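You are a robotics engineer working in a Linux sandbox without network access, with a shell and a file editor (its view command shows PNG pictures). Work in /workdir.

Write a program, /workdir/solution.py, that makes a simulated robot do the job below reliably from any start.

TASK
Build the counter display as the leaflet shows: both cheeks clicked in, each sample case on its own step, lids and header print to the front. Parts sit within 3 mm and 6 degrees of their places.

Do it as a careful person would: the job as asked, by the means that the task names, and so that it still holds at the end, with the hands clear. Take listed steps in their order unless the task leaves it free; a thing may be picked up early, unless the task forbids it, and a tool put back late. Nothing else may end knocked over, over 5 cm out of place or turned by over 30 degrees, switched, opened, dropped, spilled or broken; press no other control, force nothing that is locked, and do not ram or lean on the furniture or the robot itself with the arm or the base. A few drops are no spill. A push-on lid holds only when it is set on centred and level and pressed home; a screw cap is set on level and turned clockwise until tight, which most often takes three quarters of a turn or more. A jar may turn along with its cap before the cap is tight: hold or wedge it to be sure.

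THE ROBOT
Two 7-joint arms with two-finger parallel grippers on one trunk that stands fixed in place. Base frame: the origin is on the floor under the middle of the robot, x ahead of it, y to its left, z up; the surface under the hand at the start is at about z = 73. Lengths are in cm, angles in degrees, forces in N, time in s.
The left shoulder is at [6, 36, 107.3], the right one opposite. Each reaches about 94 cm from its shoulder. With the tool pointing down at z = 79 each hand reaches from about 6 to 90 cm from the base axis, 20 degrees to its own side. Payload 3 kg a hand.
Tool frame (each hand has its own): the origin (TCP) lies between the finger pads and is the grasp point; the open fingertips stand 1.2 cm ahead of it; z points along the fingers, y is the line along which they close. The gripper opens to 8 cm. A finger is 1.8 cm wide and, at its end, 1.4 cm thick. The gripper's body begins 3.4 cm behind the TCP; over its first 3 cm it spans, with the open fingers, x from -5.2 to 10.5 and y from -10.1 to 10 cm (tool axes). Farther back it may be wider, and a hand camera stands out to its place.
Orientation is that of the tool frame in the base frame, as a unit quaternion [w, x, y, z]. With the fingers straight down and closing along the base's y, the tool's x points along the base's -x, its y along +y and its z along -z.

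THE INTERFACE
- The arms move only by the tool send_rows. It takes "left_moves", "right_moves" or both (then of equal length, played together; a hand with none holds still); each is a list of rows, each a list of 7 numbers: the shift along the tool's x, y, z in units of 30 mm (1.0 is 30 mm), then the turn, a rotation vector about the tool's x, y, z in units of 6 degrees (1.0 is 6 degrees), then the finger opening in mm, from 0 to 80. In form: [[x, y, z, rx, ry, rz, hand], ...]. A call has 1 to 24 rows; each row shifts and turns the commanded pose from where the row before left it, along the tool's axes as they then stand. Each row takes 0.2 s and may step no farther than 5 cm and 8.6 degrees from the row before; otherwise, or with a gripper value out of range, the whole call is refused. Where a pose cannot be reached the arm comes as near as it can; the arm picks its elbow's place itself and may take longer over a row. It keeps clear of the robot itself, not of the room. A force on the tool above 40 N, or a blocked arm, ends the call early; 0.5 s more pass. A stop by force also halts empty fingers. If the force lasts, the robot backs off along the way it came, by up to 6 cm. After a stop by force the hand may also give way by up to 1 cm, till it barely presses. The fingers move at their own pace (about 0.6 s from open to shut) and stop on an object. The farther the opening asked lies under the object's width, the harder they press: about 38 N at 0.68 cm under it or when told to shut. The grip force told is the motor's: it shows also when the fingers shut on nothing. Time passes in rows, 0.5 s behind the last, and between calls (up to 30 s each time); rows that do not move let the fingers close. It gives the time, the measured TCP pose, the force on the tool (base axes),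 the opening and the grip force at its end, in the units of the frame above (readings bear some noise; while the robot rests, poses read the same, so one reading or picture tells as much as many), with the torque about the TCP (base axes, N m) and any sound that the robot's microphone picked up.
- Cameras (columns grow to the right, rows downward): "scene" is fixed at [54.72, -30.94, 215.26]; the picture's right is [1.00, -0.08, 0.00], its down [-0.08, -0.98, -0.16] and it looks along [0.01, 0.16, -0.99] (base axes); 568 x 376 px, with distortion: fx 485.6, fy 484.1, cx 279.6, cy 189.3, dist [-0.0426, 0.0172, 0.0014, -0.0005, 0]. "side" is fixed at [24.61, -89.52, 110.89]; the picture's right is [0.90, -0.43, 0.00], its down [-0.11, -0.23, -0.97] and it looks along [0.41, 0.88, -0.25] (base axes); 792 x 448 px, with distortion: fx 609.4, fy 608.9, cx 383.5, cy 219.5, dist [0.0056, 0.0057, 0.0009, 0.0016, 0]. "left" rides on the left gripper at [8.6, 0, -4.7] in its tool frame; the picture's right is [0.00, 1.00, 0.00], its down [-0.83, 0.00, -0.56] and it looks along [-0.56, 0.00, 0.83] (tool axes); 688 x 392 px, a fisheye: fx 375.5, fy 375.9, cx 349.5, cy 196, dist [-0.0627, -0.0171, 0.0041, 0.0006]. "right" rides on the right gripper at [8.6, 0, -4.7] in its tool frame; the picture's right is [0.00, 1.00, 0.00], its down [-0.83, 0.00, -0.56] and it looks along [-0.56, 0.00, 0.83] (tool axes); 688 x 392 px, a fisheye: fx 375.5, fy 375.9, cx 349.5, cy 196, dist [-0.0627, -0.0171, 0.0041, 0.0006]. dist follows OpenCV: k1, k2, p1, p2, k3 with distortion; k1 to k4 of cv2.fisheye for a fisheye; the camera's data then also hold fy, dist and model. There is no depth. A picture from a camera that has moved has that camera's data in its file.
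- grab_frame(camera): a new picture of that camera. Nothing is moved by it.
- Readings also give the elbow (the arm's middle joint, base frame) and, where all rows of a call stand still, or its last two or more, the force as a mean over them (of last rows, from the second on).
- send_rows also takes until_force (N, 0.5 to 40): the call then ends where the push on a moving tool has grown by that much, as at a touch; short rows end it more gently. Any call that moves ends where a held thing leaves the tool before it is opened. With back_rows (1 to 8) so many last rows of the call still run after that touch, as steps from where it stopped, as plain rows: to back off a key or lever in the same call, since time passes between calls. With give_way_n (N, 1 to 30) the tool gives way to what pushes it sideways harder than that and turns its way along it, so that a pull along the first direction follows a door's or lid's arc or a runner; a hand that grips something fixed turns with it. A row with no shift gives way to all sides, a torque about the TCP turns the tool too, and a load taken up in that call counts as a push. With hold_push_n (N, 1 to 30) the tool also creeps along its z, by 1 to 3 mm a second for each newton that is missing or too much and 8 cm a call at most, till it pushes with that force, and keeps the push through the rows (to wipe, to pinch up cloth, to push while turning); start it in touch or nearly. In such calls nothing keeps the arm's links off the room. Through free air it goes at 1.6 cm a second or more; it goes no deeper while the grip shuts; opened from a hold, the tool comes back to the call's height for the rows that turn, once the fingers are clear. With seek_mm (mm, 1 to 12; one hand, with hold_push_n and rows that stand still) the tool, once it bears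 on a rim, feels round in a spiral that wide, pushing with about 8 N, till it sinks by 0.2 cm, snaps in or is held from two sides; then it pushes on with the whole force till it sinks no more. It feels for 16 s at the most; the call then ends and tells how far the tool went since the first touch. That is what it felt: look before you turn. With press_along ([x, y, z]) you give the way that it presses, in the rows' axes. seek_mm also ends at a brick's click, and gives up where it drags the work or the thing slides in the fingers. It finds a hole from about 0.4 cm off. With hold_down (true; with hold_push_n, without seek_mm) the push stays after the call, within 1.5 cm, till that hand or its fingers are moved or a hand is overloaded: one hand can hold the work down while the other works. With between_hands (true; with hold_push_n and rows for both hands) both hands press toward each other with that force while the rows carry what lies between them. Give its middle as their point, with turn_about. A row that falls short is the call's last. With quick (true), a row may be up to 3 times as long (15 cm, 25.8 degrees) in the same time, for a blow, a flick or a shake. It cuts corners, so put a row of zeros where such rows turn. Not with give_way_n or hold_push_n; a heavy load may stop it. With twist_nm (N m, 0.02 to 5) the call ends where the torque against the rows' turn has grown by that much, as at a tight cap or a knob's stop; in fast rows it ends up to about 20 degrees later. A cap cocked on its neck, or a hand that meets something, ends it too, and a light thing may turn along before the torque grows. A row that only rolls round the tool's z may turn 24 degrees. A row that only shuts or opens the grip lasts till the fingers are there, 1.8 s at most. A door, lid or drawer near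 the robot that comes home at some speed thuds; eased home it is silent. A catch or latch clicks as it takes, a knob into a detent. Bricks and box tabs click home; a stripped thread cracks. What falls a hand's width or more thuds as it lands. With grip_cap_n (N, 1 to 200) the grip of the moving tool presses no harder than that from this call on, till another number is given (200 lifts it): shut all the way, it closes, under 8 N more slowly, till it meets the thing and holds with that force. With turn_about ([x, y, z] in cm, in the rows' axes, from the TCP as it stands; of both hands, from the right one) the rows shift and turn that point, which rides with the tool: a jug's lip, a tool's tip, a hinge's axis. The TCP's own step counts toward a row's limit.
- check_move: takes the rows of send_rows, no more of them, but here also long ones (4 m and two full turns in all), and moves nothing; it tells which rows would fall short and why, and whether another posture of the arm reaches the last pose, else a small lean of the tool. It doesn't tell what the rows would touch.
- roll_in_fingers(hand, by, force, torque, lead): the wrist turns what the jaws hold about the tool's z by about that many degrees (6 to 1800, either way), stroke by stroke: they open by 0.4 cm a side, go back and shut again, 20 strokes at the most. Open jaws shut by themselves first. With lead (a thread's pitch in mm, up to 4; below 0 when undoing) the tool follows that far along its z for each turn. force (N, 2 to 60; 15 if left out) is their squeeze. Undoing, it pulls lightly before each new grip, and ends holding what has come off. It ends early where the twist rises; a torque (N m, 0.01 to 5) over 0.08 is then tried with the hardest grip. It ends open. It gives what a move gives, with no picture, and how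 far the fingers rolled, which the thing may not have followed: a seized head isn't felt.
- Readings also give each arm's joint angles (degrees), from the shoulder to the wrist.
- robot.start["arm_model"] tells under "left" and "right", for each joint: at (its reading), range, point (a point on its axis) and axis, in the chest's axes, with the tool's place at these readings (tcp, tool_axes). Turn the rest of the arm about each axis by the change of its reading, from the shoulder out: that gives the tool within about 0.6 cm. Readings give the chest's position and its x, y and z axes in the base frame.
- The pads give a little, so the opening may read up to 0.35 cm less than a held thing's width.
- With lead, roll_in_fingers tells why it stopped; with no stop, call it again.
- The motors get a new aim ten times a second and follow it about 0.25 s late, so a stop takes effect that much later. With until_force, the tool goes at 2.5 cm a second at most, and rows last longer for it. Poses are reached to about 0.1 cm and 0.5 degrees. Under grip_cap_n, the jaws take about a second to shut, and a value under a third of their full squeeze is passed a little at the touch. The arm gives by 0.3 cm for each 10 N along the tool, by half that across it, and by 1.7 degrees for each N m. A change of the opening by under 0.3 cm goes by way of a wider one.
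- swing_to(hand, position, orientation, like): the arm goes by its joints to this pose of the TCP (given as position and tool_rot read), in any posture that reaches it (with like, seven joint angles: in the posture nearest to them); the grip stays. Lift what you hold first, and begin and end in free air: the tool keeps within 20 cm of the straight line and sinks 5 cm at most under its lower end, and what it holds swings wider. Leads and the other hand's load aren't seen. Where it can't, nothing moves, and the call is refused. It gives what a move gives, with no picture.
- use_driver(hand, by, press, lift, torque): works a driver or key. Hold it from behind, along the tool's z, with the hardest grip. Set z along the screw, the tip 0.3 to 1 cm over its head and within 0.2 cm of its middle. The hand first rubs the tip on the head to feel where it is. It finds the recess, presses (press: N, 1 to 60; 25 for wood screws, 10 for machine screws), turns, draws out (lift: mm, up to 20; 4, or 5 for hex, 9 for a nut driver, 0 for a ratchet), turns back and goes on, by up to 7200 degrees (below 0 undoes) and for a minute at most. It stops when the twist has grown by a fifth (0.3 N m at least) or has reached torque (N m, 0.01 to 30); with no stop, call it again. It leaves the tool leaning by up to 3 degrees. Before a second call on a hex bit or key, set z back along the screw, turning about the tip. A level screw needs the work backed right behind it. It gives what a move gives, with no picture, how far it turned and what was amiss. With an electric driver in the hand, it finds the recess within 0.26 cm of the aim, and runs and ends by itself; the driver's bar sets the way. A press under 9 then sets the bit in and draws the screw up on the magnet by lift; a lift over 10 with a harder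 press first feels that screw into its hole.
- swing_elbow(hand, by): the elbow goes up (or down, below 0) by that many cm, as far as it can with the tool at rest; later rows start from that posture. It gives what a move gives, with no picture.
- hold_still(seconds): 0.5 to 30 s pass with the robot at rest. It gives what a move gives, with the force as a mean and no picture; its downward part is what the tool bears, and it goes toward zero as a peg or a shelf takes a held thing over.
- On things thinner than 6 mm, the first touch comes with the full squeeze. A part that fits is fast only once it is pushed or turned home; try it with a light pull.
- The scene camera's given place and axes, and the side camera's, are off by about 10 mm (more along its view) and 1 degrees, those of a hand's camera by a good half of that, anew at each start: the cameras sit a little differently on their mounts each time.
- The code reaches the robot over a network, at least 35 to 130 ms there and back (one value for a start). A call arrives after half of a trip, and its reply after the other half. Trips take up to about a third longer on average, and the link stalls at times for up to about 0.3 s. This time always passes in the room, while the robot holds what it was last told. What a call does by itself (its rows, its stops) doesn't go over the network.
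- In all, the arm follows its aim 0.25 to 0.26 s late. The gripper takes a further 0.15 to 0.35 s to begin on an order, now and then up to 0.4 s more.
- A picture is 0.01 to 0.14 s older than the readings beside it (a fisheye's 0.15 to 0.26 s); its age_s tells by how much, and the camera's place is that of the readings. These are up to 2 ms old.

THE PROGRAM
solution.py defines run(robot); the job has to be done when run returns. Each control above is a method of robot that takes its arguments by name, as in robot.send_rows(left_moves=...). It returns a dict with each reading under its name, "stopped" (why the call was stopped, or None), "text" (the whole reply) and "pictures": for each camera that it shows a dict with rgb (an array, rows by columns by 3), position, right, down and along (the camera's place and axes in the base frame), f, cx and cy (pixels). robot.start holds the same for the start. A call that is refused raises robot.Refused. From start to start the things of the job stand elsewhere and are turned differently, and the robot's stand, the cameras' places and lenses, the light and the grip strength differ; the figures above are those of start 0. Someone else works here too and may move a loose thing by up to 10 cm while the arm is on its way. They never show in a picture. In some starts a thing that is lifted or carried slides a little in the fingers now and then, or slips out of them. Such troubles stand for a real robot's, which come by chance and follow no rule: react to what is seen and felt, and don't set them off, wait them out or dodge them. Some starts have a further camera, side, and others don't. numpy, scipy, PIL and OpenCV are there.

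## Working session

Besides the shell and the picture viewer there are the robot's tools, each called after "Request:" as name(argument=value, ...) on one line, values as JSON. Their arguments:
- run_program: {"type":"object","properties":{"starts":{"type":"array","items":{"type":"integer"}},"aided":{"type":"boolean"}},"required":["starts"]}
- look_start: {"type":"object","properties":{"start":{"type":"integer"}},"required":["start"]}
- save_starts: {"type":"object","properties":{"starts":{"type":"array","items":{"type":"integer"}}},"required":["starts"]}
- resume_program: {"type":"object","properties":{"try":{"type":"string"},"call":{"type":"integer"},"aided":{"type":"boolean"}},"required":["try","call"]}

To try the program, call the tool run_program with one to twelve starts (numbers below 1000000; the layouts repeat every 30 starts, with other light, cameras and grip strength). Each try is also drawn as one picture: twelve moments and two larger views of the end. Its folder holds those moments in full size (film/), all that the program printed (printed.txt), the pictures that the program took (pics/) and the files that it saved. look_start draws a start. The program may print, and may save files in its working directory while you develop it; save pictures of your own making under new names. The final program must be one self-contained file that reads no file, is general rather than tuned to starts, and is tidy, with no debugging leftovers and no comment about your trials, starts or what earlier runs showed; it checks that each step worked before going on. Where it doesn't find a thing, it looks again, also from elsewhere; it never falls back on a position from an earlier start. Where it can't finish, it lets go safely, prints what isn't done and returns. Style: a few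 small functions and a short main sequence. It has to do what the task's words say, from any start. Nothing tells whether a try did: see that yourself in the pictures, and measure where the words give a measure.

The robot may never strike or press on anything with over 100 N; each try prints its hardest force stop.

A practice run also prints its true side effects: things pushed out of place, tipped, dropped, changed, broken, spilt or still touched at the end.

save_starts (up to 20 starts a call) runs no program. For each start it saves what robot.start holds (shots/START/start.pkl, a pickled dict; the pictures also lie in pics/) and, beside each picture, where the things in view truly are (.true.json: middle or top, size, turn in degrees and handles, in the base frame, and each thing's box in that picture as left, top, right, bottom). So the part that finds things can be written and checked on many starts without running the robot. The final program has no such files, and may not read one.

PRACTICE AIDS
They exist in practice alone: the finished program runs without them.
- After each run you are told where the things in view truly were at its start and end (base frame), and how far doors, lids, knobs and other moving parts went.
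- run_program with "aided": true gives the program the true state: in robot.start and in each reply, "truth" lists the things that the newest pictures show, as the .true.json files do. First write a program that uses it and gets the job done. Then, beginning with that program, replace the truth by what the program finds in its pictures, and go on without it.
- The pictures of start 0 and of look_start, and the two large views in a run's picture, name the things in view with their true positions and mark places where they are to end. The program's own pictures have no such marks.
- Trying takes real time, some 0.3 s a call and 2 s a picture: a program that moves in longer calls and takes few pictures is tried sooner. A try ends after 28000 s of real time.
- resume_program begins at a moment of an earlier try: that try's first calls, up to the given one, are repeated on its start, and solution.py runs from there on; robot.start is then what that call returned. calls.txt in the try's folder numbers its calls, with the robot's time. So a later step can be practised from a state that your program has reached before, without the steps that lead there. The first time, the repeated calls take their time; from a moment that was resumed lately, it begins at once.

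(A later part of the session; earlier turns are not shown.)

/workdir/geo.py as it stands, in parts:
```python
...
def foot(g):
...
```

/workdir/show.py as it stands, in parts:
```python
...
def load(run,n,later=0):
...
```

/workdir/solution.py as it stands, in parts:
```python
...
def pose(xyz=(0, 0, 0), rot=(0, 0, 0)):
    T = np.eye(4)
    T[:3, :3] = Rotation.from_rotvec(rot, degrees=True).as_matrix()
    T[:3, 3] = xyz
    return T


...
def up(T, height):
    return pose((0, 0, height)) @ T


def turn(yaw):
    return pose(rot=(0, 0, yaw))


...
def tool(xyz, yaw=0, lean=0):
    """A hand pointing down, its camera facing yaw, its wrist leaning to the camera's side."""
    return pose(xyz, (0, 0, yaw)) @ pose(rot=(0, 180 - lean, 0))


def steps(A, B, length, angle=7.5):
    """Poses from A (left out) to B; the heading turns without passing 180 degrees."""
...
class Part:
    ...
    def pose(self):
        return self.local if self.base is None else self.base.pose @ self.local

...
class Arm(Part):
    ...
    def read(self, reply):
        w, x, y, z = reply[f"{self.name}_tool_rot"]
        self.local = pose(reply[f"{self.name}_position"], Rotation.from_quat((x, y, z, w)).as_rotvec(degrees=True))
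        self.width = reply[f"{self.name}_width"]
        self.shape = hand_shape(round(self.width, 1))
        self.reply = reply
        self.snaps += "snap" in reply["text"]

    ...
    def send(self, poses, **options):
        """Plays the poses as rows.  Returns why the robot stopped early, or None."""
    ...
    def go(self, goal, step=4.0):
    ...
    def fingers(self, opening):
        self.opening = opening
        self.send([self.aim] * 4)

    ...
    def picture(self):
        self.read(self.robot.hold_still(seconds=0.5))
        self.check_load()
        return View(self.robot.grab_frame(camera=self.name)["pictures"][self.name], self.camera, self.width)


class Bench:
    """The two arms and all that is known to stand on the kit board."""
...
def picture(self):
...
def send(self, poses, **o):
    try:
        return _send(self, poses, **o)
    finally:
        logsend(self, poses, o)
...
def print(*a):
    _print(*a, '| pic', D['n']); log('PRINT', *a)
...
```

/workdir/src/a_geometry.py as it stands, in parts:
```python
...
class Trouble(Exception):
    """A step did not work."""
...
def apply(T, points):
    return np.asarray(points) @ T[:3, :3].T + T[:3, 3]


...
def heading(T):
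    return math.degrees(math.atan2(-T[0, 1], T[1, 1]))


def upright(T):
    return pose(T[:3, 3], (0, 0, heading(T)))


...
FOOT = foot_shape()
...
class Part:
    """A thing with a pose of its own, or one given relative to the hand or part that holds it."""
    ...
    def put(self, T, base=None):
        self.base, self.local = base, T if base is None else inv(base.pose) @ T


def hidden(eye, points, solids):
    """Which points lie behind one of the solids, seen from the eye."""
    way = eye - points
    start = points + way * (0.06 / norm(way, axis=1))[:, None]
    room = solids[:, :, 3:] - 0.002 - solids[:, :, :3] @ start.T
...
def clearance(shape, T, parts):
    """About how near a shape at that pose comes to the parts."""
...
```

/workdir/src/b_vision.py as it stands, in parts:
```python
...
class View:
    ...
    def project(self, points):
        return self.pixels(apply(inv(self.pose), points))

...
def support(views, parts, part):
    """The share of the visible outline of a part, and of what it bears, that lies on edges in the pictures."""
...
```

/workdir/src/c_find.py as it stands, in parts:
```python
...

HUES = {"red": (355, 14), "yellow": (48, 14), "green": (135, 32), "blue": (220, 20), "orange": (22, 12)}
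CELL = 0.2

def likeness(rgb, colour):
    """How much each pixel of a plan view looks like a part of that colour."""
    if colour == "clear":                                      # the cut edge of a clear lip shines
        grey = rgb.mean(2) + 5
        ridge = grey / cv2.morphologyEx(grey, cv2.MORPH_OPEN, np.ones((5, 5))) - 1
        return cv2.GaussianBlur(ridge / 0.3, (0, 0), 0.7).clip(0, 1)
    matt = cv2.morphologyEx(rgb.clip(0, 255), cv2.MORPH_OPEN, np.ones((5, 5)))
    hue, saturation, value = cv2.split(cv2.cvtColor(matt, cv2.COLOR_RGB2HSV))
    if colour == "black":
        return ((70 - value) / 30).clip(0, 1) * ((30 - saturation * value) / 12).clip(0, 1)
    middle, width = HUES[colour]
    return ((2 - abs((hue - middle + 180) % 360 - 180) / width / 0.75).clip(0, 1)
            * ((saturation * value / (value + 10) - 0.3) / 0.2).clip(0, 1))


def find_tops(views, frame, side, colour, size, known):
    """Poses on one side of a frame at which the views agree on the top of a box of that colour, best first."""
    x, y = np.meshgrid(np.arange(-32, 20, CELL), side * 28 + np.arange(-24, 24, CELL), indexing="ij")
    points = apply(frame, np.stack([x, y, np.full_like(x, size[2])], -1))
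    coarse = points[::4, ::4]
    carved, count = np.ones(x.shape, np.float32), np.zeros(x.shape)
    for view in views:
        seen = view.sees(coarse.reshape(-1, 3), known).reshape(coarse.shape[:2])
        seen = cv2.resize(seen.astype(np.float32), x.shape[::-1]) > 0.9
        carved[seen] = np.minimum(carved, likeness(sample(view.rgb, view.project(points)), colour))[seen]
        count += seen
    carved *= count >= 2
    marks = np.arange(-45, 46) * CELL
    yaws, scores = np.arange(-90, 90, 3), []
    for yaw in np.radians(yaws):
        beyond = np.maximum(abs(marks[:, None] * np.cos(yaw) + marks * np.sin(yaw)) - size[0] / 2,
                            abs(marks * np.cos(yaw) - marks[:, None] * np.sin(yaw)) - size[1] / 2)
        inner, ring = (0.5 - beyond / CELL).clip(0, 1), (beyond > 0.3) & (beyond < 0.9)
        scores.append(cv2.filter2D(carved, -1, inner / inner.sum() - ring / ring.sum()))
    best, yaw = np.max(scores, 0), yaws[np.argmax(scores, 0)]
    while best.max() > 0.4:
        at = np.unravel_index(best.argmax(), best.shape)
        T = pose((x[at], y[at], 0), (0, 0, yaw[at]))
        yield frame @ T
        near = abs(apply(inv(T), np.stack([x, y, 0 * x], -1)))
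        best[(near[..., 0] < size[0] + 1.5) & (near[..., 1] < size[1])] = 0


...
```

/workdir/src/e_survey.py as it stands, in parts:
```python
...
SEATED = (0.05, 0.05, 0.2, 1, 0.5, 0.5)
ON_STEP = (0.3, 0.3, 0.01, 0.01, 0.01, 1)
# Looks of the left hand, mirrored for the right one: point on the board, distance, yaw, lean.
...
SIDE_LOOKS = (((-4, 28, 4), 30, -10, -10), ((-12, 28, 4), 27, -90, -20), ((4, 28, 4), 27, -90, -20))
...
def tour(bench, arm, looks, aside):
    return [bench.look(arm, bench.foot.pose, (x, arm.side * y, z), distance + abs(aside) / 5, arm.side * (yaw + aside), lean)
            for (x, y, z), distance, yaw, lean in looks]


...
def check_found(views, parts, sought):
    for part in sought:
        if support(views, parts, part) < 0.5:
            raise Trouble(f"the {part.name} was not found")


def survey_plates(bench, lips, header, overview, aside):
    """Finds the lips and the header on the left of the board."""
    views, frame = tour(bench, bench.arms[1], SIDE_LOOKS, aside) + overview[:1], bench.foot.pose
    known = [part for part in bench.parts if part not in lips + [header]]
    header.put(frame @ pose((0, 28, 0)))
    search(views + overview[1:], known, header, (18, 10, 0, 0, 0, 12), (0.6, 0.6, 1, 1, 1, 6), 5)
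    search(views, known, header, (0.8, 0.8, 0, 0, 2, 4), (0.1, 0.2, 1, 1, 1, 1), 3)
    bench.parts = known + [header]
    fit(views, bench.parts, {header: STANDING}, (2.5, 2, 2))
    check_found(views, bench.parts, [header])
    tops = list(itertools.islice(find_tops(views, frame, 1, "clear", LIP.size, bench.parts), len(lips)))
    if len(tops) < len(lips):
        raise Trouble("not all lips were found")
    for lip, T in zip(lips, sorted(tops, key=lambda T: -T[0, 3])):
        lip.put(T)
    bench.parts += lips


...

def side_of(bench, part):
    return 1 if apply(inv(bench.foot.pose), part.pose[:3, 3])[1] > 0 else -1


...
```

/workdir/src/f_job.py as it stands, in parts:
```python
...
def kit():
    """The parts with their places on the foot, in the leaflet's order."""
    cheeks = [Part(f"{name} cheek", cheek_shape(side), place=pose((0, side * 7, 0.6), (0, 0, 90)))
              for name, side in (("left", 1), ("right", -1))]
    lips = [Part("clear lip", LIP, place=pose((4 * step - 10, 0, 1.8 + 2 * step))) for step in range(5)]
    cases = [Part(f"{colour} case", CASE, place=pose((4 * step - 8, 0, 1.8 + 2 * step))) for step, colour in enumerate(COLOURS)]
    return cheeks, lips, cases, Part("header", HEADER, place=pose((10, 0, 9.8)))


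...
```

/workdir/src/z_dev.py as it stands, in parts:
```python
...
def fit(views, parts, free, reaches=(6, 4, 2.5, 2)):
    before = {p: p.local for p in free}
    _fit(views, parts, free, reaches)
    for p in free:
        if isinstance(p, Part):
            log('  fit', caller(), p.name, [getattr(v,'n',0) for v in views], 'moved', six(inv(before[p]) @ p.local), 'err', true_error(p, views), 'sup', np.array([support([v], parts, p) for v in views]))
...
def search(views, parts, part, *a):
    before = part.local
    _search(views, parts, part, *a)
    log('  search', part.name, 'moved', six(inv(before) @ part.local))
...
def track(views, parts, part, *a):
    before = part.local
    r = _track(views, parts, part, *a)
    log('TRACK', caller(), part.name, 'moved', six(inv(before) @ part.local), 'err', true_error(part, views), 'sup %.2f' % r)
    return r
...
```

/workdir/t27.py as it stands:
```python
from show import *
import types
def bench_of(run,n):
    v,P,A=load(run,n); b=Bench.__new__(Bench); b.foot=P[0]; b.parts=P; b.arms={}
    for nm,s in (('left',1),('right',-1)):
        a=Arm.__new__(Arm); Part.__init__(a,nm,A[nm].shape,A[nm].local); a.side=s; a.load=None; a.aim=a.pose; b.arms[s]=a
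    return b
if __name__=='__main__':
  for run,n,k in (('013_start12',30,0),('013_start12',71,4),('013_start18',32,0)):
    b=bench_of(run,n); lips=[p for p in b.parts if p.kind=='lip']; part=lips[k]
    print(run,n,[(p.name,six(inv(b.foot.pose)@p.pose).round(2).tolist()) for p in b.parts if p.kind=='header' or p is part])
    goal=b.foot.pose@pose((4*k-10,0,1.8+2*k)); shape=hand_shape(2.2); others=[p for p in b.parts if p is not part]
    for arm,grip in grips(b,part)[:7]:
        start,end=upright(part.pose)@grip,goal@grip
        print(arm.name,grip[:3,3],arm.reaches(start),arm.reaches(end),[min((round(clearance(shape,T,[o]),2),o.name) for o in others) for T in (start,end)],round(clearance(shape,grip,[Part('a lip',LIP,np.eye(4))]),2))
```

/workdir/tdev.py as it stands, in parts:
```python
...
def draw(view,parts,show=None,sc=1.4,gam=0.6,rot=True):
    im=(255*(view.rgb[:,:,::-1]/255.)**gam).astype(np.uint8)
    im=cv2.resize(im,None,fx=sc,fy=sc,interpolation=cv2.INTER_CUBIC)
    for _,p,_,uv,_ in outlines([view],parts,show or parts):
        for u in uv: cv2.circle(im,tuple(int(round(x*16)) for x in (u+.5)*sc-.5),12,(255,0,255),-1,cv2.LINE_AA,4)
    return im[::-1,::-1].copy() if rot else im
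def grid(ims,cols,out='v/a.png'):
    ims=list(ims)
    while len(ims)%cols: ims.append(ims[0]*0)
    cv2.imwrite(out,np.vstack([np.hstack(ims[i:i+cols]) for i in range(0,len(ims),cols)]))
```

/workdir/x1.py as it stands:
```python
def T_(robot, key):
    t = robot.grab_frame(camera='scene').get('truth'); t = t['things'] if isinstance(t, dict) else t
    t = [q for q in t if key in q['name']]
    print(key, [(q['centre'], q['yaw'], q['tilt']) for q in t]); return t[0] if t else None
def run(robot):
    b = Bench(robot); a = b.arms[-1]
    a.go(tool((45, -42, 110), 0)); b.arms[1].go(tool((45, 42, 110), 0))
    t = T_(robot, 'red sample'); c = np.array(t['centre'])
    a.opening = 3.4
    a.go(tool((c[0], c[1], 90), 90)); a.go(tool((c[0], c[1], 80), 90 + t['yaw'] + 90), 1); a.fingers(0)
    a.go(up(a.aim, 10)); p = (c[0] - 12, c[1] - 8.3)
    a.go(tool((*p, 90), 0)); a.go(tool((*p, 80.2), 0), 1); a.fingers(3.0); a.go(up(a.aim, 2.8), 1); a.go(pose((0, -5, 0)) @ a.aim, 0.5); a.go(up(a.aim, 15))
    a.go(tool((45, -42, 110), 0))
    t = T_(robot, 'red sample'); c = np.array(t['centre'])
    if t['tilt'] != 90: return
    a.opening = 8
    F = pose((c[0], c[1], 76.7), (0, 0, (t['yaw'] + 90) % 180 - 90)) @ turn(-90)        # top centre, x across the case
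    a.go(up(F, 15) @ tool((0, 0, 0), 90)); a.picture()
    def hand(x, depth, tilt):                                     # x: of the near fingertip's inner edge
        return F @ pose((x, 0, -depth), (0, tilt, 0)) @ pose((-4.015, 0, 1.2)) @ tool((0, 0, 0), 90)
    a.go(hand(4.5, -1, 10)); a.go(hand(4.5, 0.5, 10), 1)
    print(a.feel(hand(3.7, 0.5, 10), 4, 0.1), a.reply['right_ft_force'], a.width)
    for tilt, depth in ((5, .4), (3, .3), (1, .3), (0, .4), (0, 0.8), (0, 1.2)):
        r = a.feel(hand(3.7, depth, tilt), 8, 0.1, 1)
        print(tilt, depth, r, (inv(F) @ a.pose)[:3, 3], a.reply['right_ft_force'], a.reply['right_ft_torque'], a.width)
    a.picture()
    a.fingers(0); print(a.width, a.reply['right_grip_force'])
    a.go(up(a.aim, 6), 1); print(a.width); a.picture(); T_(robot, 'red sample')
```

Request:
run_program(starts=[25], aided=true)

```text
start 25: the program crashed; ended at 18 s after 9 calls; force stops 1, the hardest at 59 N; side effects: sample black is still touched; sample red is still touched; picture: runs/015_start25/film.png
truly, at the start (base frame, cm): display lip middle [48.3, 28.0, 76.1], turned -90.0 degrees; display lip middle [52.9, 28.0, 76.1], turned -90.0 degrees; display lip middle [57.5, 28.0, 76.1], turned -90.0 degrees; display lip middle [62.1, 28.0, 76.1], turned -90.0 degrees; display lip middle [66.7, 28.0, 76.1], turned -90.0 degrees; black sample case middle [60.5, -27.5, 78.2], turned -88.0 degrees; red sample case middle [72.7, -27.8, 78.2], turned -92.0 degrees; yellow sample case middle [54.4, -27.2, 78.2], turned -88.0 degrees; green sample case middle [66.6, -27.4, 78.2], turned -92.0 degrees; blue sample case middle [48.3, -27.9, 78.2], turned -88.0 degrees; header card middle [72.1, 28.0, 81.8], turned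 -90.0 degrees; left cheek middle [61.8, 14.8, 82.0], turned -90.0 degrees; right cheek middle [61.8, -13.8, 82.0], turned -90.0 degrees; stepped display foot middle [62.8, 0.5, 79.1], turned -90.0 degrees; display kit board middle [60.8, 0.5, 74.8], turned -90.0 degrees
truly, at the end (base frame, cm): display lip middle [48.3, 28.0, 76.1], turned -90.0 degrees; display lip middle [52.9, 28.0, 76.1], turned -90.0 degrees; display lip middle [57.5, 28.0, 76.1], turned -90.0 degrees; display lip middle [62.1, 28.0, 76.1], turned -90.0 degrees; display lip middle [66.7, 28.0, 76.1], turned -90.0 degrees; black sample case middle [60.9, -27.4, 78.2], turned -87.0 degrees; red sample case middle [61.1, -36.0, 81.6], turned 180.0 degrees; yellow sample case middle [54.4, -27.2, 78.2], turned -88.0 degrees; green sample case middle [66.6, -27.4, 78.2], turned -92.0 degrees; blue sample case middle [48.3, -27.9, 78.2], turned -88.0 degrees; header card middle [72.1, 28.0, 81.8], turned -90.0 degrees; left cheek middle [61.8, 14.8, 82.0], turned -90.0 degrees; right cheek middle [61.8, -13.8, 82.0], turned -90.0 degrees; stepped display foot middle [62.8, 0.5, 79.1], turned -90.0 degrees; display kit board middle [60.8, 0.5, 74.8], turned -90.0 degrees; reject base with a missing corner middle [32.0, 71.0, 86.1], turned 98.0 degrees
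red sample [([72.7, -27.8, 78.2], -92.0, 0)] | pic 0
Traceback (most recent call last):
  File "solution.py", line 1257, in run
    a.go(tool((*p, 90), 0)); a.go(tool((*p, 80.2), 0), 1); a.fingers(3.0); a.go(up(a.aim, 2.8), 1); a.go(pose((0, -5, 0)) @ a.aim, 0.5); a.go(up(a.aim, 15))
                             ~~~~^^^^^^^^^^^^^^^^^^^^^^^^
  File "solution.py", line 562, in go
    raise Trouble(f"the {self.name} hand was stopped: {stopped}")
<run_path>.Trouble: the right hand was stopped: stopped in row 10 (right hand): the force on the tool passed its limit at 59 N (the readings are from after the stop); the commanded pose is now the measured one
```

```bash
cd /workdir && sed -i 's/c\[1\], 80), 90 + t/c[1], 81.7), 90 + t/; s/c\[1\] - 8.3/c[1] - 9.0/; s/tool((\*p, 80.2), 0), 1); a.fingers(3.0); a.go(up(a.aim, 2.8), 1)/tool((*p, 81.9), 0), 1); a.fingers(3.0); a.go(up(a.aim, 1.0), 1)/' x1.py && cat src/[a-z]_*.py x1.py > solution.py
```

```text
(no output)
```

Request:
run_program(starts=[25], aided=true)

```text
start 25: the program ran to its end; ended at 54 s after 34 calls; force stops 0; side effects: none; picture: runs/016_start25/film.png
truly, at the start (base frame, cm): display lip middle [48.3, 28.0, 76.1], turned -90.0 degrees; display lip middle [52.9, 28.0, 76.1], turned -90.0 degrees; display lip middle [57.5, 28.0, 76.1], turned -90.0 degrees; display lip middle [62.1, 28.0, 76.1], turned -90.0 degrees; display lip middle [66.7, 28.0, 76.1], turned -90.0 degrees; black sample case middle [60.5, -27.5, 78.2], turned -88.0 degrees; red sample case middle [72.7, -27.8, 78.2], turned -92.0 degrees; yellow sample case middle [54.4, -27.2, 78.2], turned -88.0 degrees; green sample case middle [66.6, -27.4, 78.2], turned -92.0 degrees; blue sample case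 middle [48.3, -27.9, 78.2], turned -88.0 degrees; header card middle [72.1, 28.0, 81.8], turned -90.0 degrees; left cheek middle [61.8, 14.8, 82.0], turned -90.0 degrees; right cheek middle [61.8, -13.8, 82.0], turned -90.0 degrees; stepped display foot middle [62.8, 0.5, 79.1], turned -90.0 degrees; display kit board middle [60.8, 0.5, 74.8], turned -90.0 degrees
truly, at the end (base frame, cm): display lip middle [48.3, 28.0, 76.1], turned -90.0 degrees; display lip middle [52.9, 28.0, 76.1], turned -90.0 degrees; display lip middle [57.5, 28.0, 76.1], turned -90.0 degrees; display lip middle [62.1, 28.0, 76.1], turned -90.0 degrees; display lip middle [66.7, 28.0, 76.1], turned -90.0 degrees; black sample case middle [60.4, -26.4, 78.2], turned -88.0 degrees; red sample case middle [60.6, -39.8, 75.4], turned -179.0 degrees; yellow sample case middle [54.4, -27.2, 78.2], turned -88.0 degrees; green sample case middle [66.6, -27.4, 78.2], turned -92.0 degrees; blue sample case middle [48.3, -27.9, 78.2], turned -88.0 degrees; header card middle [72.1, 28.0, 81.8], turned -90.0 degrees; left cheek middle [61.8, 14.8, 82.0], turned -90.0 degrees; right cheek middle [61.8, -13.8, 82.0], turned -90.0 degrees; reject base with a missing corner middle [32.0, 71.0, 86.1], turned 98.0 degrees; stepped display foot middle [62.8, 0.5, 79.1], turned -90.0 degrees; display kit board middle [60.8, 0.5, 74.8], turned -90.0 degrees
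red sample [([72.7, -27.8, 78.2], -92.0, 0)] | pic 0
red sample [([60.6, -40.1, 75.4], -179.0, 90)] | pic 0
False [0.3, 0.5, -0.6] 7.99 | pic 1
5 0.4 False [-0.06  0.04  1.35] [0.7, -2.1, 6.2] [0.5, -0.07, -0.04] 7.99 | pic 1
3 0.3 False [-0.19  0.02  1.54] [0.7, -3.4, 10.1] [0.86, -0.04, 0.02] 7.99 | pic 1
1 0.3 True [-0.17  0.13  1.61] [-0.2, -0.5, 1.7] [0.13, 0.02, 0.02] 7.99 | pic 1
0 0.4 True [-0.11  0.22  1.73] [1.2, -0.1, 1.9] [0.13, 0.0, 0.03] 7.99 | pic 1
0 0.8 True [-0.1   0.22  1.82] [-0.2, 0.8, 1.4] [0.15, 0.01, -0.02] 7.99 | pic 1
0 1.2 True [-0.11  0.22  1.84] [-0.3, 0.0, 2.0] [0.13, 0.0, -0.01] 7.99 | pic 1
0.02 30.4 | pic 2
0.02 | pic 2
red sample [([60.6, -39.8, 75.4], -179.0, 90)] | pic 3
```

```bash
cd /workdir && python - <<'E'
s=open('x1.py').read()
a=s.index("    a.go(up(a.aim, 10))"); b=s.index("    a.go(tool((45, -42, 110), 0))\n    t = T_")
s=s[:a]+"    a.go(up(a.aim, 0.5)); a.go(pose((0,-13,0))@a.aim, 2); a.go(up(a.aim, -0.4)); a.fingers(3.0); a.go(up(a.aim, 1.0), 1); a.go(pose((-5, 0, 0)) @ a.aim, 0.5); a.go(up(a.aim, 15))\n"+s[b:]
s=s.replace("(t['yaw'] + 90) % 180 - 90)) @ turn(-90)","t['yaw'] % 180 - 90))")
open('x1.py','w').write(s)
E
cat src/[a-z]_*.py x1.py > solution.py
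```

```text
(no output)
```

Request:
run_program(starts=[25], aided=true)

```text
start 25: the program ran to its end; ended at 48 s after 34 calls; force stops 0; side effects: none; picture: runs/017_start25/film.png
truly, at the start (base frame, cm): display lip middle [48.3, 28.0, 76.1], turned -90.0 degrees; display lip middle [52.9, 28.0, 76.1], turned -90.0 degrees; display lip middle [57.5, 28.0, 76.1], turned -90.0 degrees; display lip middle [62.1, 28.0, 76.1], turned -90.0 degrees; display lip middle [66.7, 28.0, 76.1], turned -90.0 degrees; black sample case middle [60.5, -27.5, 78.2], turned -88.0 degrees; red sample case middle [72.7, -27.8, 78.2], turned -92.0 degrees; yellow sample case middle [54.4, -27.2, 78.2], turned -88.0 degrees; green sample case middle [66.6, -27.4, 78.2], turned -92.0 degrees; blue sample case middle [48.3, -27.9, 78.2], turned -88.0 degrees; header card middle [72.1, 28.0, 81.8], turned -90.0 degrees; left cheek middle [61.8, 14.8, 82.0], turned -90.0 degrees; right cheek middle [61.8, -13.8, 82.0], turned -90.0 degrees; stepped display foot middle [62.8, 0.5, 79.1], turned -90.0 degrees; display kit board middle [60.8, 0.5, 74.8], turned -90.0 degrees
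truly, at the end (base frame, cm): display lip middle [48.3, 28.0, 76.1], turned -90.0 degrees; display lip middle [52.9, 28.0, 76.1], turned -90.0 degrees; display lip middle [57.5, 28.0, 76.1], turned -90.0 degrees; display lip middle [62.1, 28.0, 76.1], turned -90.0 degrees; display lip middle [66.7, 28.0, 76.1], turned -90.0 degrees; black sample case middle [60.5, -27.5, 78.2], turned -88.0 degrees; red sample case middle [71.9, -40.8, 75.4], turned -87.0 degrees; yellow sample case middle [54.4, -27.2, 78.2], turned -88.0 degrees; green sample case middle [66.6, -27.4, 78.2], turned -92.0 degrees; blue sample case middle [48.3, -27.9, 78.2], turned -88.0 degrees; header card middle [72.1, 28.0, 81.8], turned -90.0 degrees; left cheek middle [61.8, 14.8, 82.0], turned -90.0 degrees; right cheek middle [61.8, -13.8, 82.0], turned -90.0 degrees; blue t-shirt middle [105.5, -39.2, 77.4]; reject base with a missing corner middle [32.0, 71.0, 86.1], turned 98.0 degrees; stepped display foot middle [62.8, 0.5, 79.1], turned -90.0 degrees
red sample [([72.7, -27.8, 78.2], -92.0, 0)] | pic 0
red sample [([69.2, -40.9, 75.4], -87.0, 90)] | pic 0
False [-0.7, 0.6, 0.4] 8.01 | pic 1
5 0.4 False [-0.25 -0.08  1.05] [0.2, 0.9, 0.1] [0.02, -0.01, 0.01] 8.01 | pic 1
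3 0.3 False [-0.29  0.05  1.19] [0.2, 0.2, 0.0] [0.03, -0.02, -0.02] 8.01 | pic 1
1 0.3 False [-0.24  0.04  1.13] [-0.4, 0.2, 2.5] [-0.04, 0.08, 0.03] 8.01 | pic 1
0 0.4 False [-0.24  0.01  1.16] [-1.9, 0.9, 8.6] [0.0, 0.33, -0.06] 8.01 | pic 1
0 0.8 True [-0.23  0.01  1.19] [-0.8, 0.1, 4.0] [-0.03, 0.19, 0.0] 8.01 | pic 1
0 1.2 True [-0.25  0.01  1.2 ] [0.0, 0.0, 1.2] [-0.02, 0.03, 0.02] 8.01 | pic 1
0.0 34.2 | pic 2
0.0 | pic 2
red sample [([71.9, -40.8, 75.4], -87.0, 90)] | pic 3
```

```bash
cd /workdir && python - <<'E'
s=open('x1.py').read()
a=s.index("    a.go(hand(4.5, -1, 10))"); b=s.index("    a.picture()\n    a.fingers(0)")
s=s[:a]+'''    x = 4.0
    for attempt, (d0, force) in enumerate(((0.35, 10), (0.25, 15), (0.2, 25))):
        a.go(hand(x + .5, -1, 6)); a.go(hand(x + .5, 0.5, 6), 1)
        path = steps(a.aim, hand(x - 1.5, d0, 5), 0.15) + steps(hand(x - 1.5, d0, 5), hand(x - 2.3, d0, 0), 0.1) + steps(hand(x - 2.3, d0, 0), hand(x - 2.7, 1.5, 0), 0.15)
        r = a.send(path, until_force=force)
        print(attempt, r and r[:30], (inv(F) @ a.pose)[:3, 3], a.reply['right_ft_force'], a.reply['right_ft_torque'], a.width)
        if not r: break
        x = (inv(F) @ a.pose)[0, 3] + 4
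        a.go(up(a.aim, 1.5))
'''+s[b:]
open('x1.py','w').write(s)
E
cat src/[a-z]_*.py x1.py > solution.py
```

```text
(no output)
```

Request:
run_program(starts=[25,24], aided=true)

```text
start 25: the program ran to its end; ended at 44 s after 29 calls; force stops 0; side effects: sample red is still touched; picture: runs/018_start25/film.png
truly, at the start (base frame, cm): display lip middle [48.3, 28.0, 76.1], turned -90.0 degrees; display lip middle [52.9, 28.0, 76.1], turned -90.0 degrees; display lip middle [57.5, 28.0, 76.1], turned -90.0 degrees; display lip middle [62.1, 28.0, 76.1], turned -90.0 degrees; display lip middle [66.7, 28.0, 76.1], turned -90.0 degrees; black sample case middle [60.5, -27.5, 78.2], turned -88.0 degrees; red sample case middle [72.7, -27.8, 78.2], turned -92.0 degrees; yellow sample case middle [54.4, -27.2, 78.2], turned -88.0 degrees; green sample case middle [66.6, -27.4, 78.2], turned -92.0 degrees; blue sample case middle [48.3, -27.9, 78.2], turned -88.0 degrees; header card middle [72.1, 28.0, 81.8], turned -90.0 degrees; left cheek middle [61.8, 14.8, 82.0], turned -90.0 degrees; right cheek middle [61.8, -13.8, 82.0], turned -90.0 degrees; stepped display foot middle [62.8, 0.5, 79.1], turned -90.0 degrees; display kit board middle [60.8, 0.5, 74.8], turned -90.0 degrees
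truly, at the end (base frame, cm): display lip middle [48.3, 28.0, 76.1], turned -90.0 degrees; display lip middle [52.9, 28.0, 76.1], turned -90.0 degrees; display lip middle [57.5, 28.0, 76.1], turned -90.0 degrees; display lip middle [62.1, 28.0, 76.1], turned -90.0 degrees; display lip middle [66.7, 28.0, 76.1], turned -90.0 degrees; black sample case middle [60.5, -27.5, 78.2], turned -88.0 degrees; red sample case middle [66.5, -41.1, 81.2], turned -87.0 degrees; yellow sample case middle [54.4, -27.2, 78.2], turned -88.0 degrees; green sample case middle [66.6, -27.4, 78.2], turned -92.0 degrees; blue sample case middle [48.3, -27.9, 78.2], turned -88.0 degrees; header card middle [72.1, 28.0, 81.8], turned -90.0 degrees; left cheek middle [61.8, 14.8, 82.0], turned -90.0 degrees; right cheek middle [61.8, -13.8, 82.0], turned -90.0 degrees; blue t-shirt middle [105.5, -39.2, 77.4]; reject base with a missing corner middle [32.0, 71.0, 86.1], turned 98.0 degrees; stepped display foot middle [62.8, 0.5, 79.1], turned -90.0 degrees
red sample [([72.7, -27.8, 78.2], -92.0, 0)] | pic 0
red sample [([69.2, -40.9, 75.4], -87.0, 90)] | pic 0
0 None [-2.56 -0.06 -0.15] [1.5, -0.5, 6.3] [0.01, 0.02, 0.01] 8.01 | pic 1
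7.92 41.2 | pic 2
7.92 | pic 2
red sample [([66.5, -41.1, 81.2], -87.0, 90)] | pic 3

start 24: the program ran to its end; ended at 45 s after 29 calls; force stops 0; side effects: sample red is still touched; picture: runs/018_start24/film.png
truly, at the start (base frame, cm): display lip middle [48.3, 23.0, 76.1], turned -90.0 degrees; display lip middle [52.9, 23.0, 76.1], turned -90.0 degrees; display lip middle [57.5, 23.0, 76.1], turned -90.0 degrees; display lip middle [62.1, 23.0, 76.1], turned -90.0 degrees; display lip middle [66.7, 23.0, 76.1], turned -90.0 degrees; black sample case middle [60.5, -32.5, 78.2], turned -88.0 degrees; red sample case middle [72.7, -32.9, 78.2], turned -92.0 degrees; yellow sample case middle [55.5, -31.7, 78.2], turned -87.0 degrees; green sample case middle [66.6, -32.4, 78.2], turned -92.0 degrees; blue sample case middle [48.3, -32.9, 78.2], turned -88.0 degrees; header card middle [72.1, 23.0, 81.8], turned -90.0 degrees; left cheek middle [61.8, 9.8, 82.0], turned -90.0 degrees; right cheek middle [61.8, -18.8, 82.0], turned -90.0 degrees; stepped display foot middle [62.8, -4.5, 79.1], turned -90.0 degrees; display kit board middle [60.8, -4.5, 74.8], turned -90.0 degrees; leaflet middle [91.0, -8.1, 86.3], turned -95.0 degrees
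truly, at the end (base frame, cm): display lip middle [48.3, 23.0, 76.1], turned -90.0 degrees; display lip middle [52.9, 23.0, 76.1], turned -90.0 degrees; display lip middle [57.5, 23.0, 76.1], turned -90.0 degrees; display lip middle [62.1, 23.0, 76.1], turned -90.0 degrees; display lip middle [66.7, 23.0, 76.1], turned -90.0 degrees; black sample case middle [60.5, -32.5, 78.2], turned -88.0 degrees; red sample case middle [66.5, -46.0, 81.4], turned -89.0 degrees; yellow sample case middle [55.5, -31.7, 78.2], turned -88.0 degrees; green sample case middle [66.6, -32.4, 78.2], turned -92.0 degrees; blue sample case middle [48.3, -32.9, 78.2], turned -88.0 degrees; header card middle [72.1, 23.0, 81.8], turned -90.0 degrees; left cheek middle [61.8, 9.8, 82.0], turned -90.0 degrees; right cheek middle [61.8, -18.8, 82.0], turned -90.0 degrees; reject base with a missing corner middle [32.0, 66.0, 86.1], turned 98.0 degrees; blue t-shirt middle [105.5, -44.2, 77.4]; stepped display foot middle [62.8, -4.5, 79.1], turned -90.0 degrees
red sample [([72.7, -32.9, 78.2], -92.0, 0)] | pic 0
red sample [([69.2, -45.9, 75.4], -89.0, 90)] | pic 0
0 None [-2.7   0.05 -0.22] [0.4, -0.7, 1.5] [-0.02, 0.07, -0.03] 8.0 | pic 1
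7.96 25.5 | pic 2
7.96 | pic 2
red sample [([66.5, -46.0, 81.4], -89.0, 90)] | pic 3
```

```bash
cd /workdir && cat > x2.py <<'E'

def T_(robot, key):
    t = robot.grab_frame(camera='scene').get('truth'); t = t['things'] if isinstance(t, dict) else t
    t = [q for q in t if key in q['name']]
    return t[0] if t else None
def run(robot):
    b = Bench(robot); a = b.arms[-1]; l = b.arms[1]; b.parts = []
    a.go(tool((45, -42, 110), 0)); l.go(tool((45, 42, 110), 0))
    for col in ('black', 'yellow'):
        t = T_(robot, col + ' sample'); c = np.array(t['centre'])
        a.opening = 3.4
        a.go(tool((c[0], c[1], 100), 90)); a.go(tool((c[0], c[1], 81), 90 + t['yaw'] + 90), 2); a.fingers(0)
        a.go(up(a.aim, 25)); 
        for yaw, lean in ((90, 80), (45, 70)):
            a.go(tool((52, -8, 108), 90, 0)); a.go(pose((52, -8, 108), (0, 0, yaw)) @ tool((0, 0, 0), 0, lean) )
            l.go(tool((52, 14, 113), -90, 45)); l.picture()
            l.go(tool((42, 8, 116), -50, 30)); l.picture(); l.go(tool((45, 30, 115), -50, 0))
        a.go(tool((c[0], c[1], 100), 90)); a.go(tool((c[0], c[1], 81.2), 90), 2); a.fingers(3.4); a.go(up(a.aim, 15))
E
cat src/[a-z]_*.py x2.py > solution.py
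```

```text
(no output)
```

Request:
run_program(starts=[25], aided=true)

```text
start 25: the program ran to its end; ended at 100 s after 56 calls; force stops 0; side effects: none; picture: runs/019_start25/film.png
truly, at the start (base frame, cm): display lip middle [48.3, 28.0, 76.1], turned -90.0 degrees; display lip middle [52.9, 28.0, 76.1], turned -90.0 degrees; display lip middle [57.5, 28.0, 76.1], turned -90.0 degrees; display lip middle [62.1, 28.0, 76.1], turned -90.0 degrees; display lip middle [66.7, 28.0, 76.1], turned -90.0 degrees; black sample case middle [60.5, -27.5, 78.2], turned -88.0 degrees; red sample case middle [72.7, -27.8, 78.2], turned -92.0 degrees; yellow sample case middle [54.4, -27.2, 78.2], turned -88.0 degrees; green sample case middle [66.6, -27.4, 78.2], turned -92.0 degrees; blue sample case middle [48.3, -27.9, 78.2], turned -88.0 degrees; header card middle [72.1, 28.0, 81.8], turned -90.0 degrees; left cheek middle [61.8, 14.8, 82.0], turned -90.0 degrees; right cheek middle [61.8, -13.8, 82.0], turned -90.0 degrees; stepped display foot middle [62.8, 0.5, 79.1], turned -90.0 degrees; display kit board middle [60.8, 0.5, 74.8], turned -90.0 degrees
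truly, at the end (base frame, cm): display lip middle [48.3, 28.0, 76.1], turned -90.0 degrees; display lip middle [52.9, 28.0, 76.1], turned -90.0 degrees; display lip middle [57.5, 28.0, 76.1], turned -90.0 degrees; display lip middle [62.1, 28.0, 76.1], turned -90.0 degrees; display lip middle [66.7, 28.0, 76.1], turned -90.0 degrees; black sample case middle [60.4, -27.5, 78.2], turned -90.0 degrees; red sample case middle [72.7, -27.8, 78.2], turned -92.0 degrees; yellow sample case middle [54.4, -27.4, 78.2], turned -90.0 degrees; green sample case middle [66.6, -27.4, 78.2], turned -92.0 degrees; blue sample case middle [48.3, -27.9, 78.2], turned -88.0 degrees; header card middle [72.1, 28.0, 81.8], turned -90.0 degrees; left cheek middle [61.8, 14.8, 82.0], turned -90.0 degrees; right cheek middle [61.8, -13.8, 82.0], turned -90.0 degrees; stepped display foot middle [62.8, 0.5, 79.1], turned -90.0 degrees; display kit board middle [60.8, 0.5, 74.8], turned -90.0 degrees
```

```bash
cd /workdir && python - <<'E'
import pickle,cv2,numpy as np
ims=[]
for n in (1,2,3,5,6,7):
    a=pickle.load(open(f'runs/019_start25/p{n:03d}.pkl','rb')); im=(255*(a['pic']['rgb'][::-1,::-1,::-1]/255.)**.7).astype(np.uint8)
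    ims.append(cv2.resize(im[:,150:540],None,fx=1.15,fy=1.15,interpolation=cv2.INTER_CUBIC))
cv2.imwrite('v/a.png',np.vstack([np.hstack(ims[:3]),np.hstack(ims[3:])]))
E
```

```text
(no output)
```

View /workdir/v/a.png

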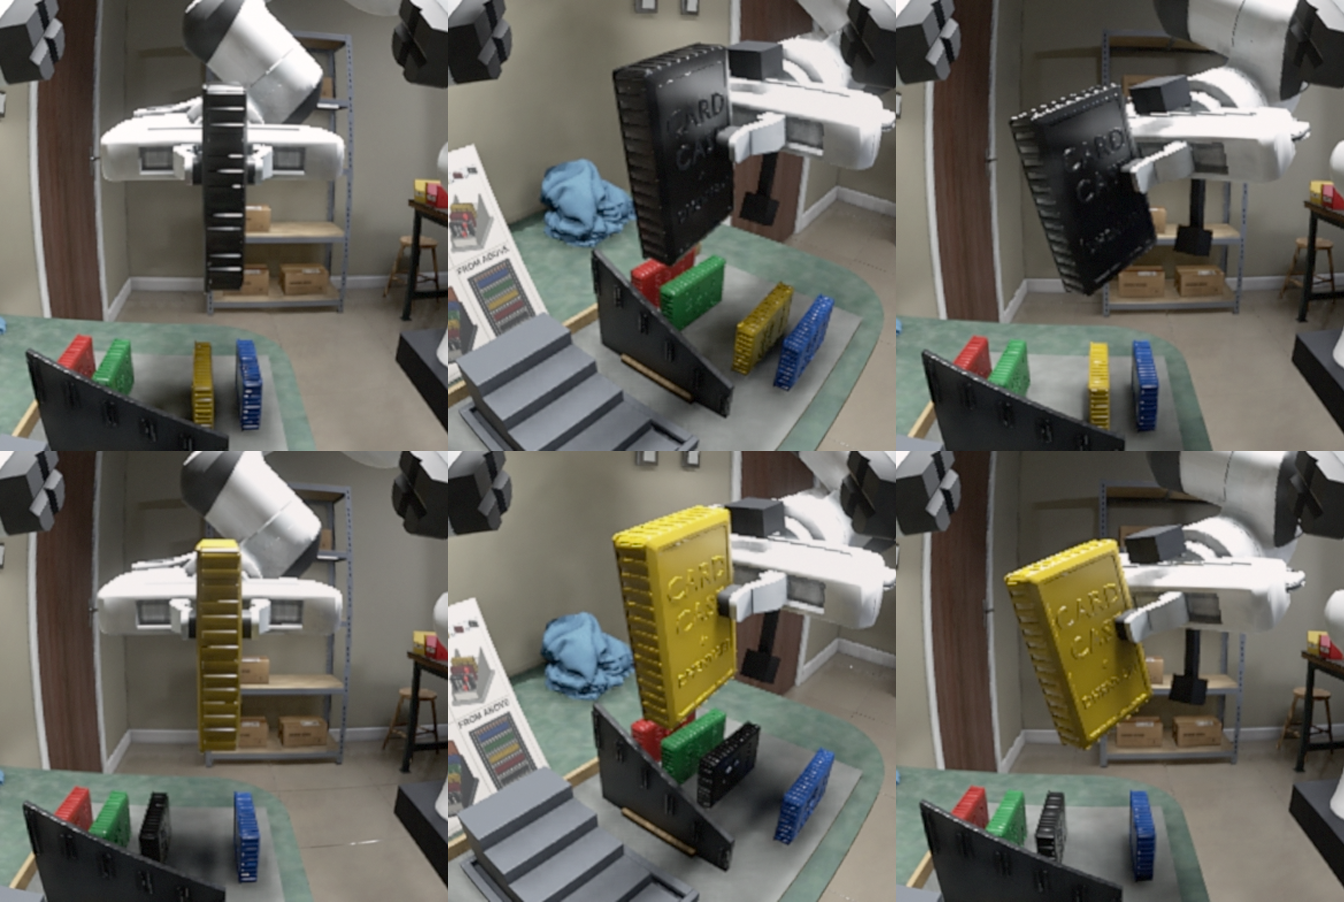

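```bash
cd /workdir && python - <<'E'
def sub(f,a,b,c=1):
    s=open(f).read(); assert s.count(a)>=1,(f,a); open(f,'w').write(s.replace(a,b,c))
def cut(f,a,b,new):
    s=open(f).read(); i=s.index(a); j=s.index(b,i) if b else len(s); open(f,'w').write(s[:i]+new+s[j:])
G='src/a_geometry.py'; C='src/c_find.py'; S='src/e_survey.py'; J='src/f_job.py'
sub(C,'def likeness(rgb, colour):','def likeness(rgb, colour, width):')
sub(C,'looks like a part of that colour."""','looks like a face of that colour and width."""')
sub(C,'''    if colour == "clear":                                      # the cut edge of a clear lip shines''','''    if colour == "white":''')
sub(C,'''cv2.MORPH_OPEN, np.ones((5, 5))) - 1''','''cv2.MORPH_OPEN, np.ones((int(width / CELL) + 4,) * 2)) - 1''')
sub(C,'''    middle, width = HUES[colour]''','''    middle, spread = HUES[colour]''')
sub(C,'''/ width / 0.75)''','''/ spread / 0.75)''')
sub(C,'view.project(points)), colour))','view.project(points)), colour, size[0]))')
sub(C,', "orange": (22, 12)}','}')
sub(J,'"clear lip"','"white lip"')
sub(G,'''        self.base, self.local = base, T if base is None else inv(base.pose) @ T
''','''        self.base, self.local = base, T if base is None else inv(base.pose) @ T

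    def flip(self, axis):
        """Half a turn about the part's own x, y or z, which leaves a box where it is."""
        middle = np.array((0, 0, self.shape.size[2] / 2))
        return pose(middle, 180 * np.eye(3)[axis]) @ pose(-middle)
''')
cut(S,'    tops = list(itertools.islice(find_tops(views, frame, 1, "clear"','def side_of','''    tops = tops_of(views, frame, 1, lips[0], bench.parts)[:len(lips)]
    if len(tops) < len(lips):
        raise Trouble("not all lips were found")
    for lip, T in zip(lips, sorted(tops, key=lambda T: -T[0, 3])):
        lip.put(T)
    bench.parts += lips
    for lip in lips:
        fit(views, bench.parts, {lip: ON_BOARD}, (2.5, 2))
    check_found(views, bench.parts, lips)


def survey_cases(bench, cases, aside):
    locate(bench, tour(bench, bench.arms[-1], SIDE_LOOKS, aside), cases, -1)


def tops_of(views, frame, side, part, known, flat=False, lift=0.0):
    """Free poses at which a lip or case seems to stand or to lie flat, that high over the board; best first."""
    thick, long, high = np.add(part.shape.size, (0.25 * (part.kind == "case"), 0, 0))
    size, lie = ((high, long, thick), pose((high / 2, 0, thick / 2), (0, -90, 0))) if flat else ((thick, long, high), np.eye(4))
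    tops = [T @ lie for T in itertools.islice(find_tops(views, up(frame, lift), side, part.name.split()[0], size, known), 8)]
    return [T for T in tops if clearance(part.shape, T, known) > -0.1 - flat - lift
            and all(norm(T[:3, 3] - other.pose[:3, 3]) > 1.5 + lift for other in known)]


def guesses(views, frame, side, part, known, fallen):
    """Rough poses of a part on one side of the board: standing on it, or else in other ways."""
    if part.kind in ("cheek", "header"):
        part.put(upright(part.pose))
        search(views, known, part, (10, 8, 1.2 * fallen, 0, 36 * fallen, 18), (0.6, 0.8, 1.2, 1, 6, 6), 5)
        return [part.pose]
    ways = ((True, 0), (True, 1.2), (False, 1.2), (False, -1.2)) if fallen else ((False, 0),)
    return [T for flat, lift in ways for T in tops_of(views, frame, side, part, known, flat, lift)[:2 if fallen else 4]]


def refined(views, parts, part, T, tilted):
    """How well a part fits the views near a pose, and where."""
    part.put(T)
    if tilted:
        search(views, parts, part, (1.5, 1, 1.5, 0, 24, 6), (0.3, 0.5, 0.3, 1, 6, 3), 3)
        search(views, parts, part, (0.4, 0.8, 0.4, 9, 6, 6), (0.2, 0.2, 0.2, 3, 3, 3), 3)
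    else:
        search(views, parts, part, (1, 1, 0, 0, 0, 9), (0.15, 0.25, 1, 1, 1, 1.5), 3)
    fit(views, parts, {part: ANYHOW if tilted else ON_BOARD}, (3, 2, 2))
    return support(views, parts, part), part.pose


def locate(bench, views, sought, side):
    """Finds parts on one side of the board; one that does not stand on it is sought lying or leaning."""
    frame, known = bench.board.pose, [part for part in bench.parts if part not in sought]
    options = {part: guesses(views, frame, side, part, known, False) for part in sought}
    for part in sought:
        part.put((options[part] or [up(frame, -50)])[0])
    bench.parts = known + sought
    for part in reversed(sought):
        found = [(0, part.pose)] + [refined(views, bench.parts, part, T, False) for T in options[part]]
        if max(seen for seen, _ in found) < 0.75:
            others = [other for other in bench.parts if other is not part]
            found += [refined(views, bench.parts, part, T, True) for T in guesses(views, frame, side, part, others, True)]
        part.put(max(found, key=lambda option: option[0])[1])
    check_found(views, bench.parts, sought)


''')
sub(S,'''ON_STEP =''','''ON_BOARD = (0.4, 0.4, 0.02, 0.01, 0.01, 2)
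ANYHOW = (0.4, 0.4, 0.4, 4, 4, 4)
ON_STEP =''')
E
cat > t29.py <<'E'
from t27 import *
def trial(run,ns,name,side):
    b=bench_of(run,ns[0]); b.board=Part('board',FOOT,b.foot.pose); views=[load(run,n)[0] for n in ns]
    for p in b.parts: p.name=p.name.replace('clear','white')
    cands=[p for p in b.parts if name in p.name and p.base is None]
    part=min(cands,key=lambda p:support(views,b.parts,p))
    t0=time.time()
    try: locate(b,views,[part],side)
    except Trouble as e: print(e)
    key=name.split()[0]+' sample' if 'case' in name else 'lip' if 'lip' in name else name
    c=apply(part.pose,part.shape.middle); t=min((t for v in views for t in v.truth if key in t['name']),key=lambda t:norm(c-t['centre']))
    print(run,name,'sup %.2f'%support(views,b.parts,part),'err',c-t['centre'],'tilt %.0f'%math.degrees(math.acos(min(1,part.pose[2,2]))),t['tilt'],'yaw %.0f'%heading(part.pose),t['yaw'],'%.0fs'%(time.time()-t0))
    return [draw(v,b.parts,[part],sc=.8) for v in views]
def after(run,n):
    return [k for k in range(n+1,n+9) if os.path.exists(f'runs/{run}/p{k:03d}.pkl') and load(run,k)[0].tag.endswith('locate')][:3]
if __name__=='__main__':
  ims=[]
  for run,n,name,side in (('013_start18',93,'red case',-1),('013_start26',45,'lip',1),('011_start7',74,'yellow case',-1),('011_start3',24,'right cheek',-1),('013_start19',57,'lip',1),('013_start19',28,'right cheek',-1),('013_start27',77,'green case',-1),('013_start12',50,'lip',1)):
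    ns=after(run,n)
    if ns: ims+=trial(run,ns,name,side)[:3]
  grid(ims[:12],3)
E
python t29.py
```

```text
013_start18 red case sup 0.84 err [ 0.1  -0.12  0.19] tilt 89 90 yaw -1 -91.0 23s
013_start26 lip sup 0.92 err [ 0.12 -0.05  0.13] tilt 93 90 yaw 15 -75.0 33s
011_start7 yellow case sup 0.80 err [-0.05 -2.11 -0.08] tilt 2 0 yaw 93 -177.0 24s
013_start19 lip sup 0.80 err [20.   10.54 -0.87] tilt 62 6 yaw -1 -87.0 45s
013_start19 right cheek sup 0.78 err [ 0.07 -0.28 -0.03] tilt 2 0 yaw 90 -90.0 19s
013_start27 green case sup 0.90 err [ 0.17 -0.05 -0.03] tilt 0 0 yaw 2 -87.0 2s
013_start12 lip sup 0.91 err [ 0.08 -0.01  0.  ] tilt 0 0 yaw 0 -90.0 5s
```

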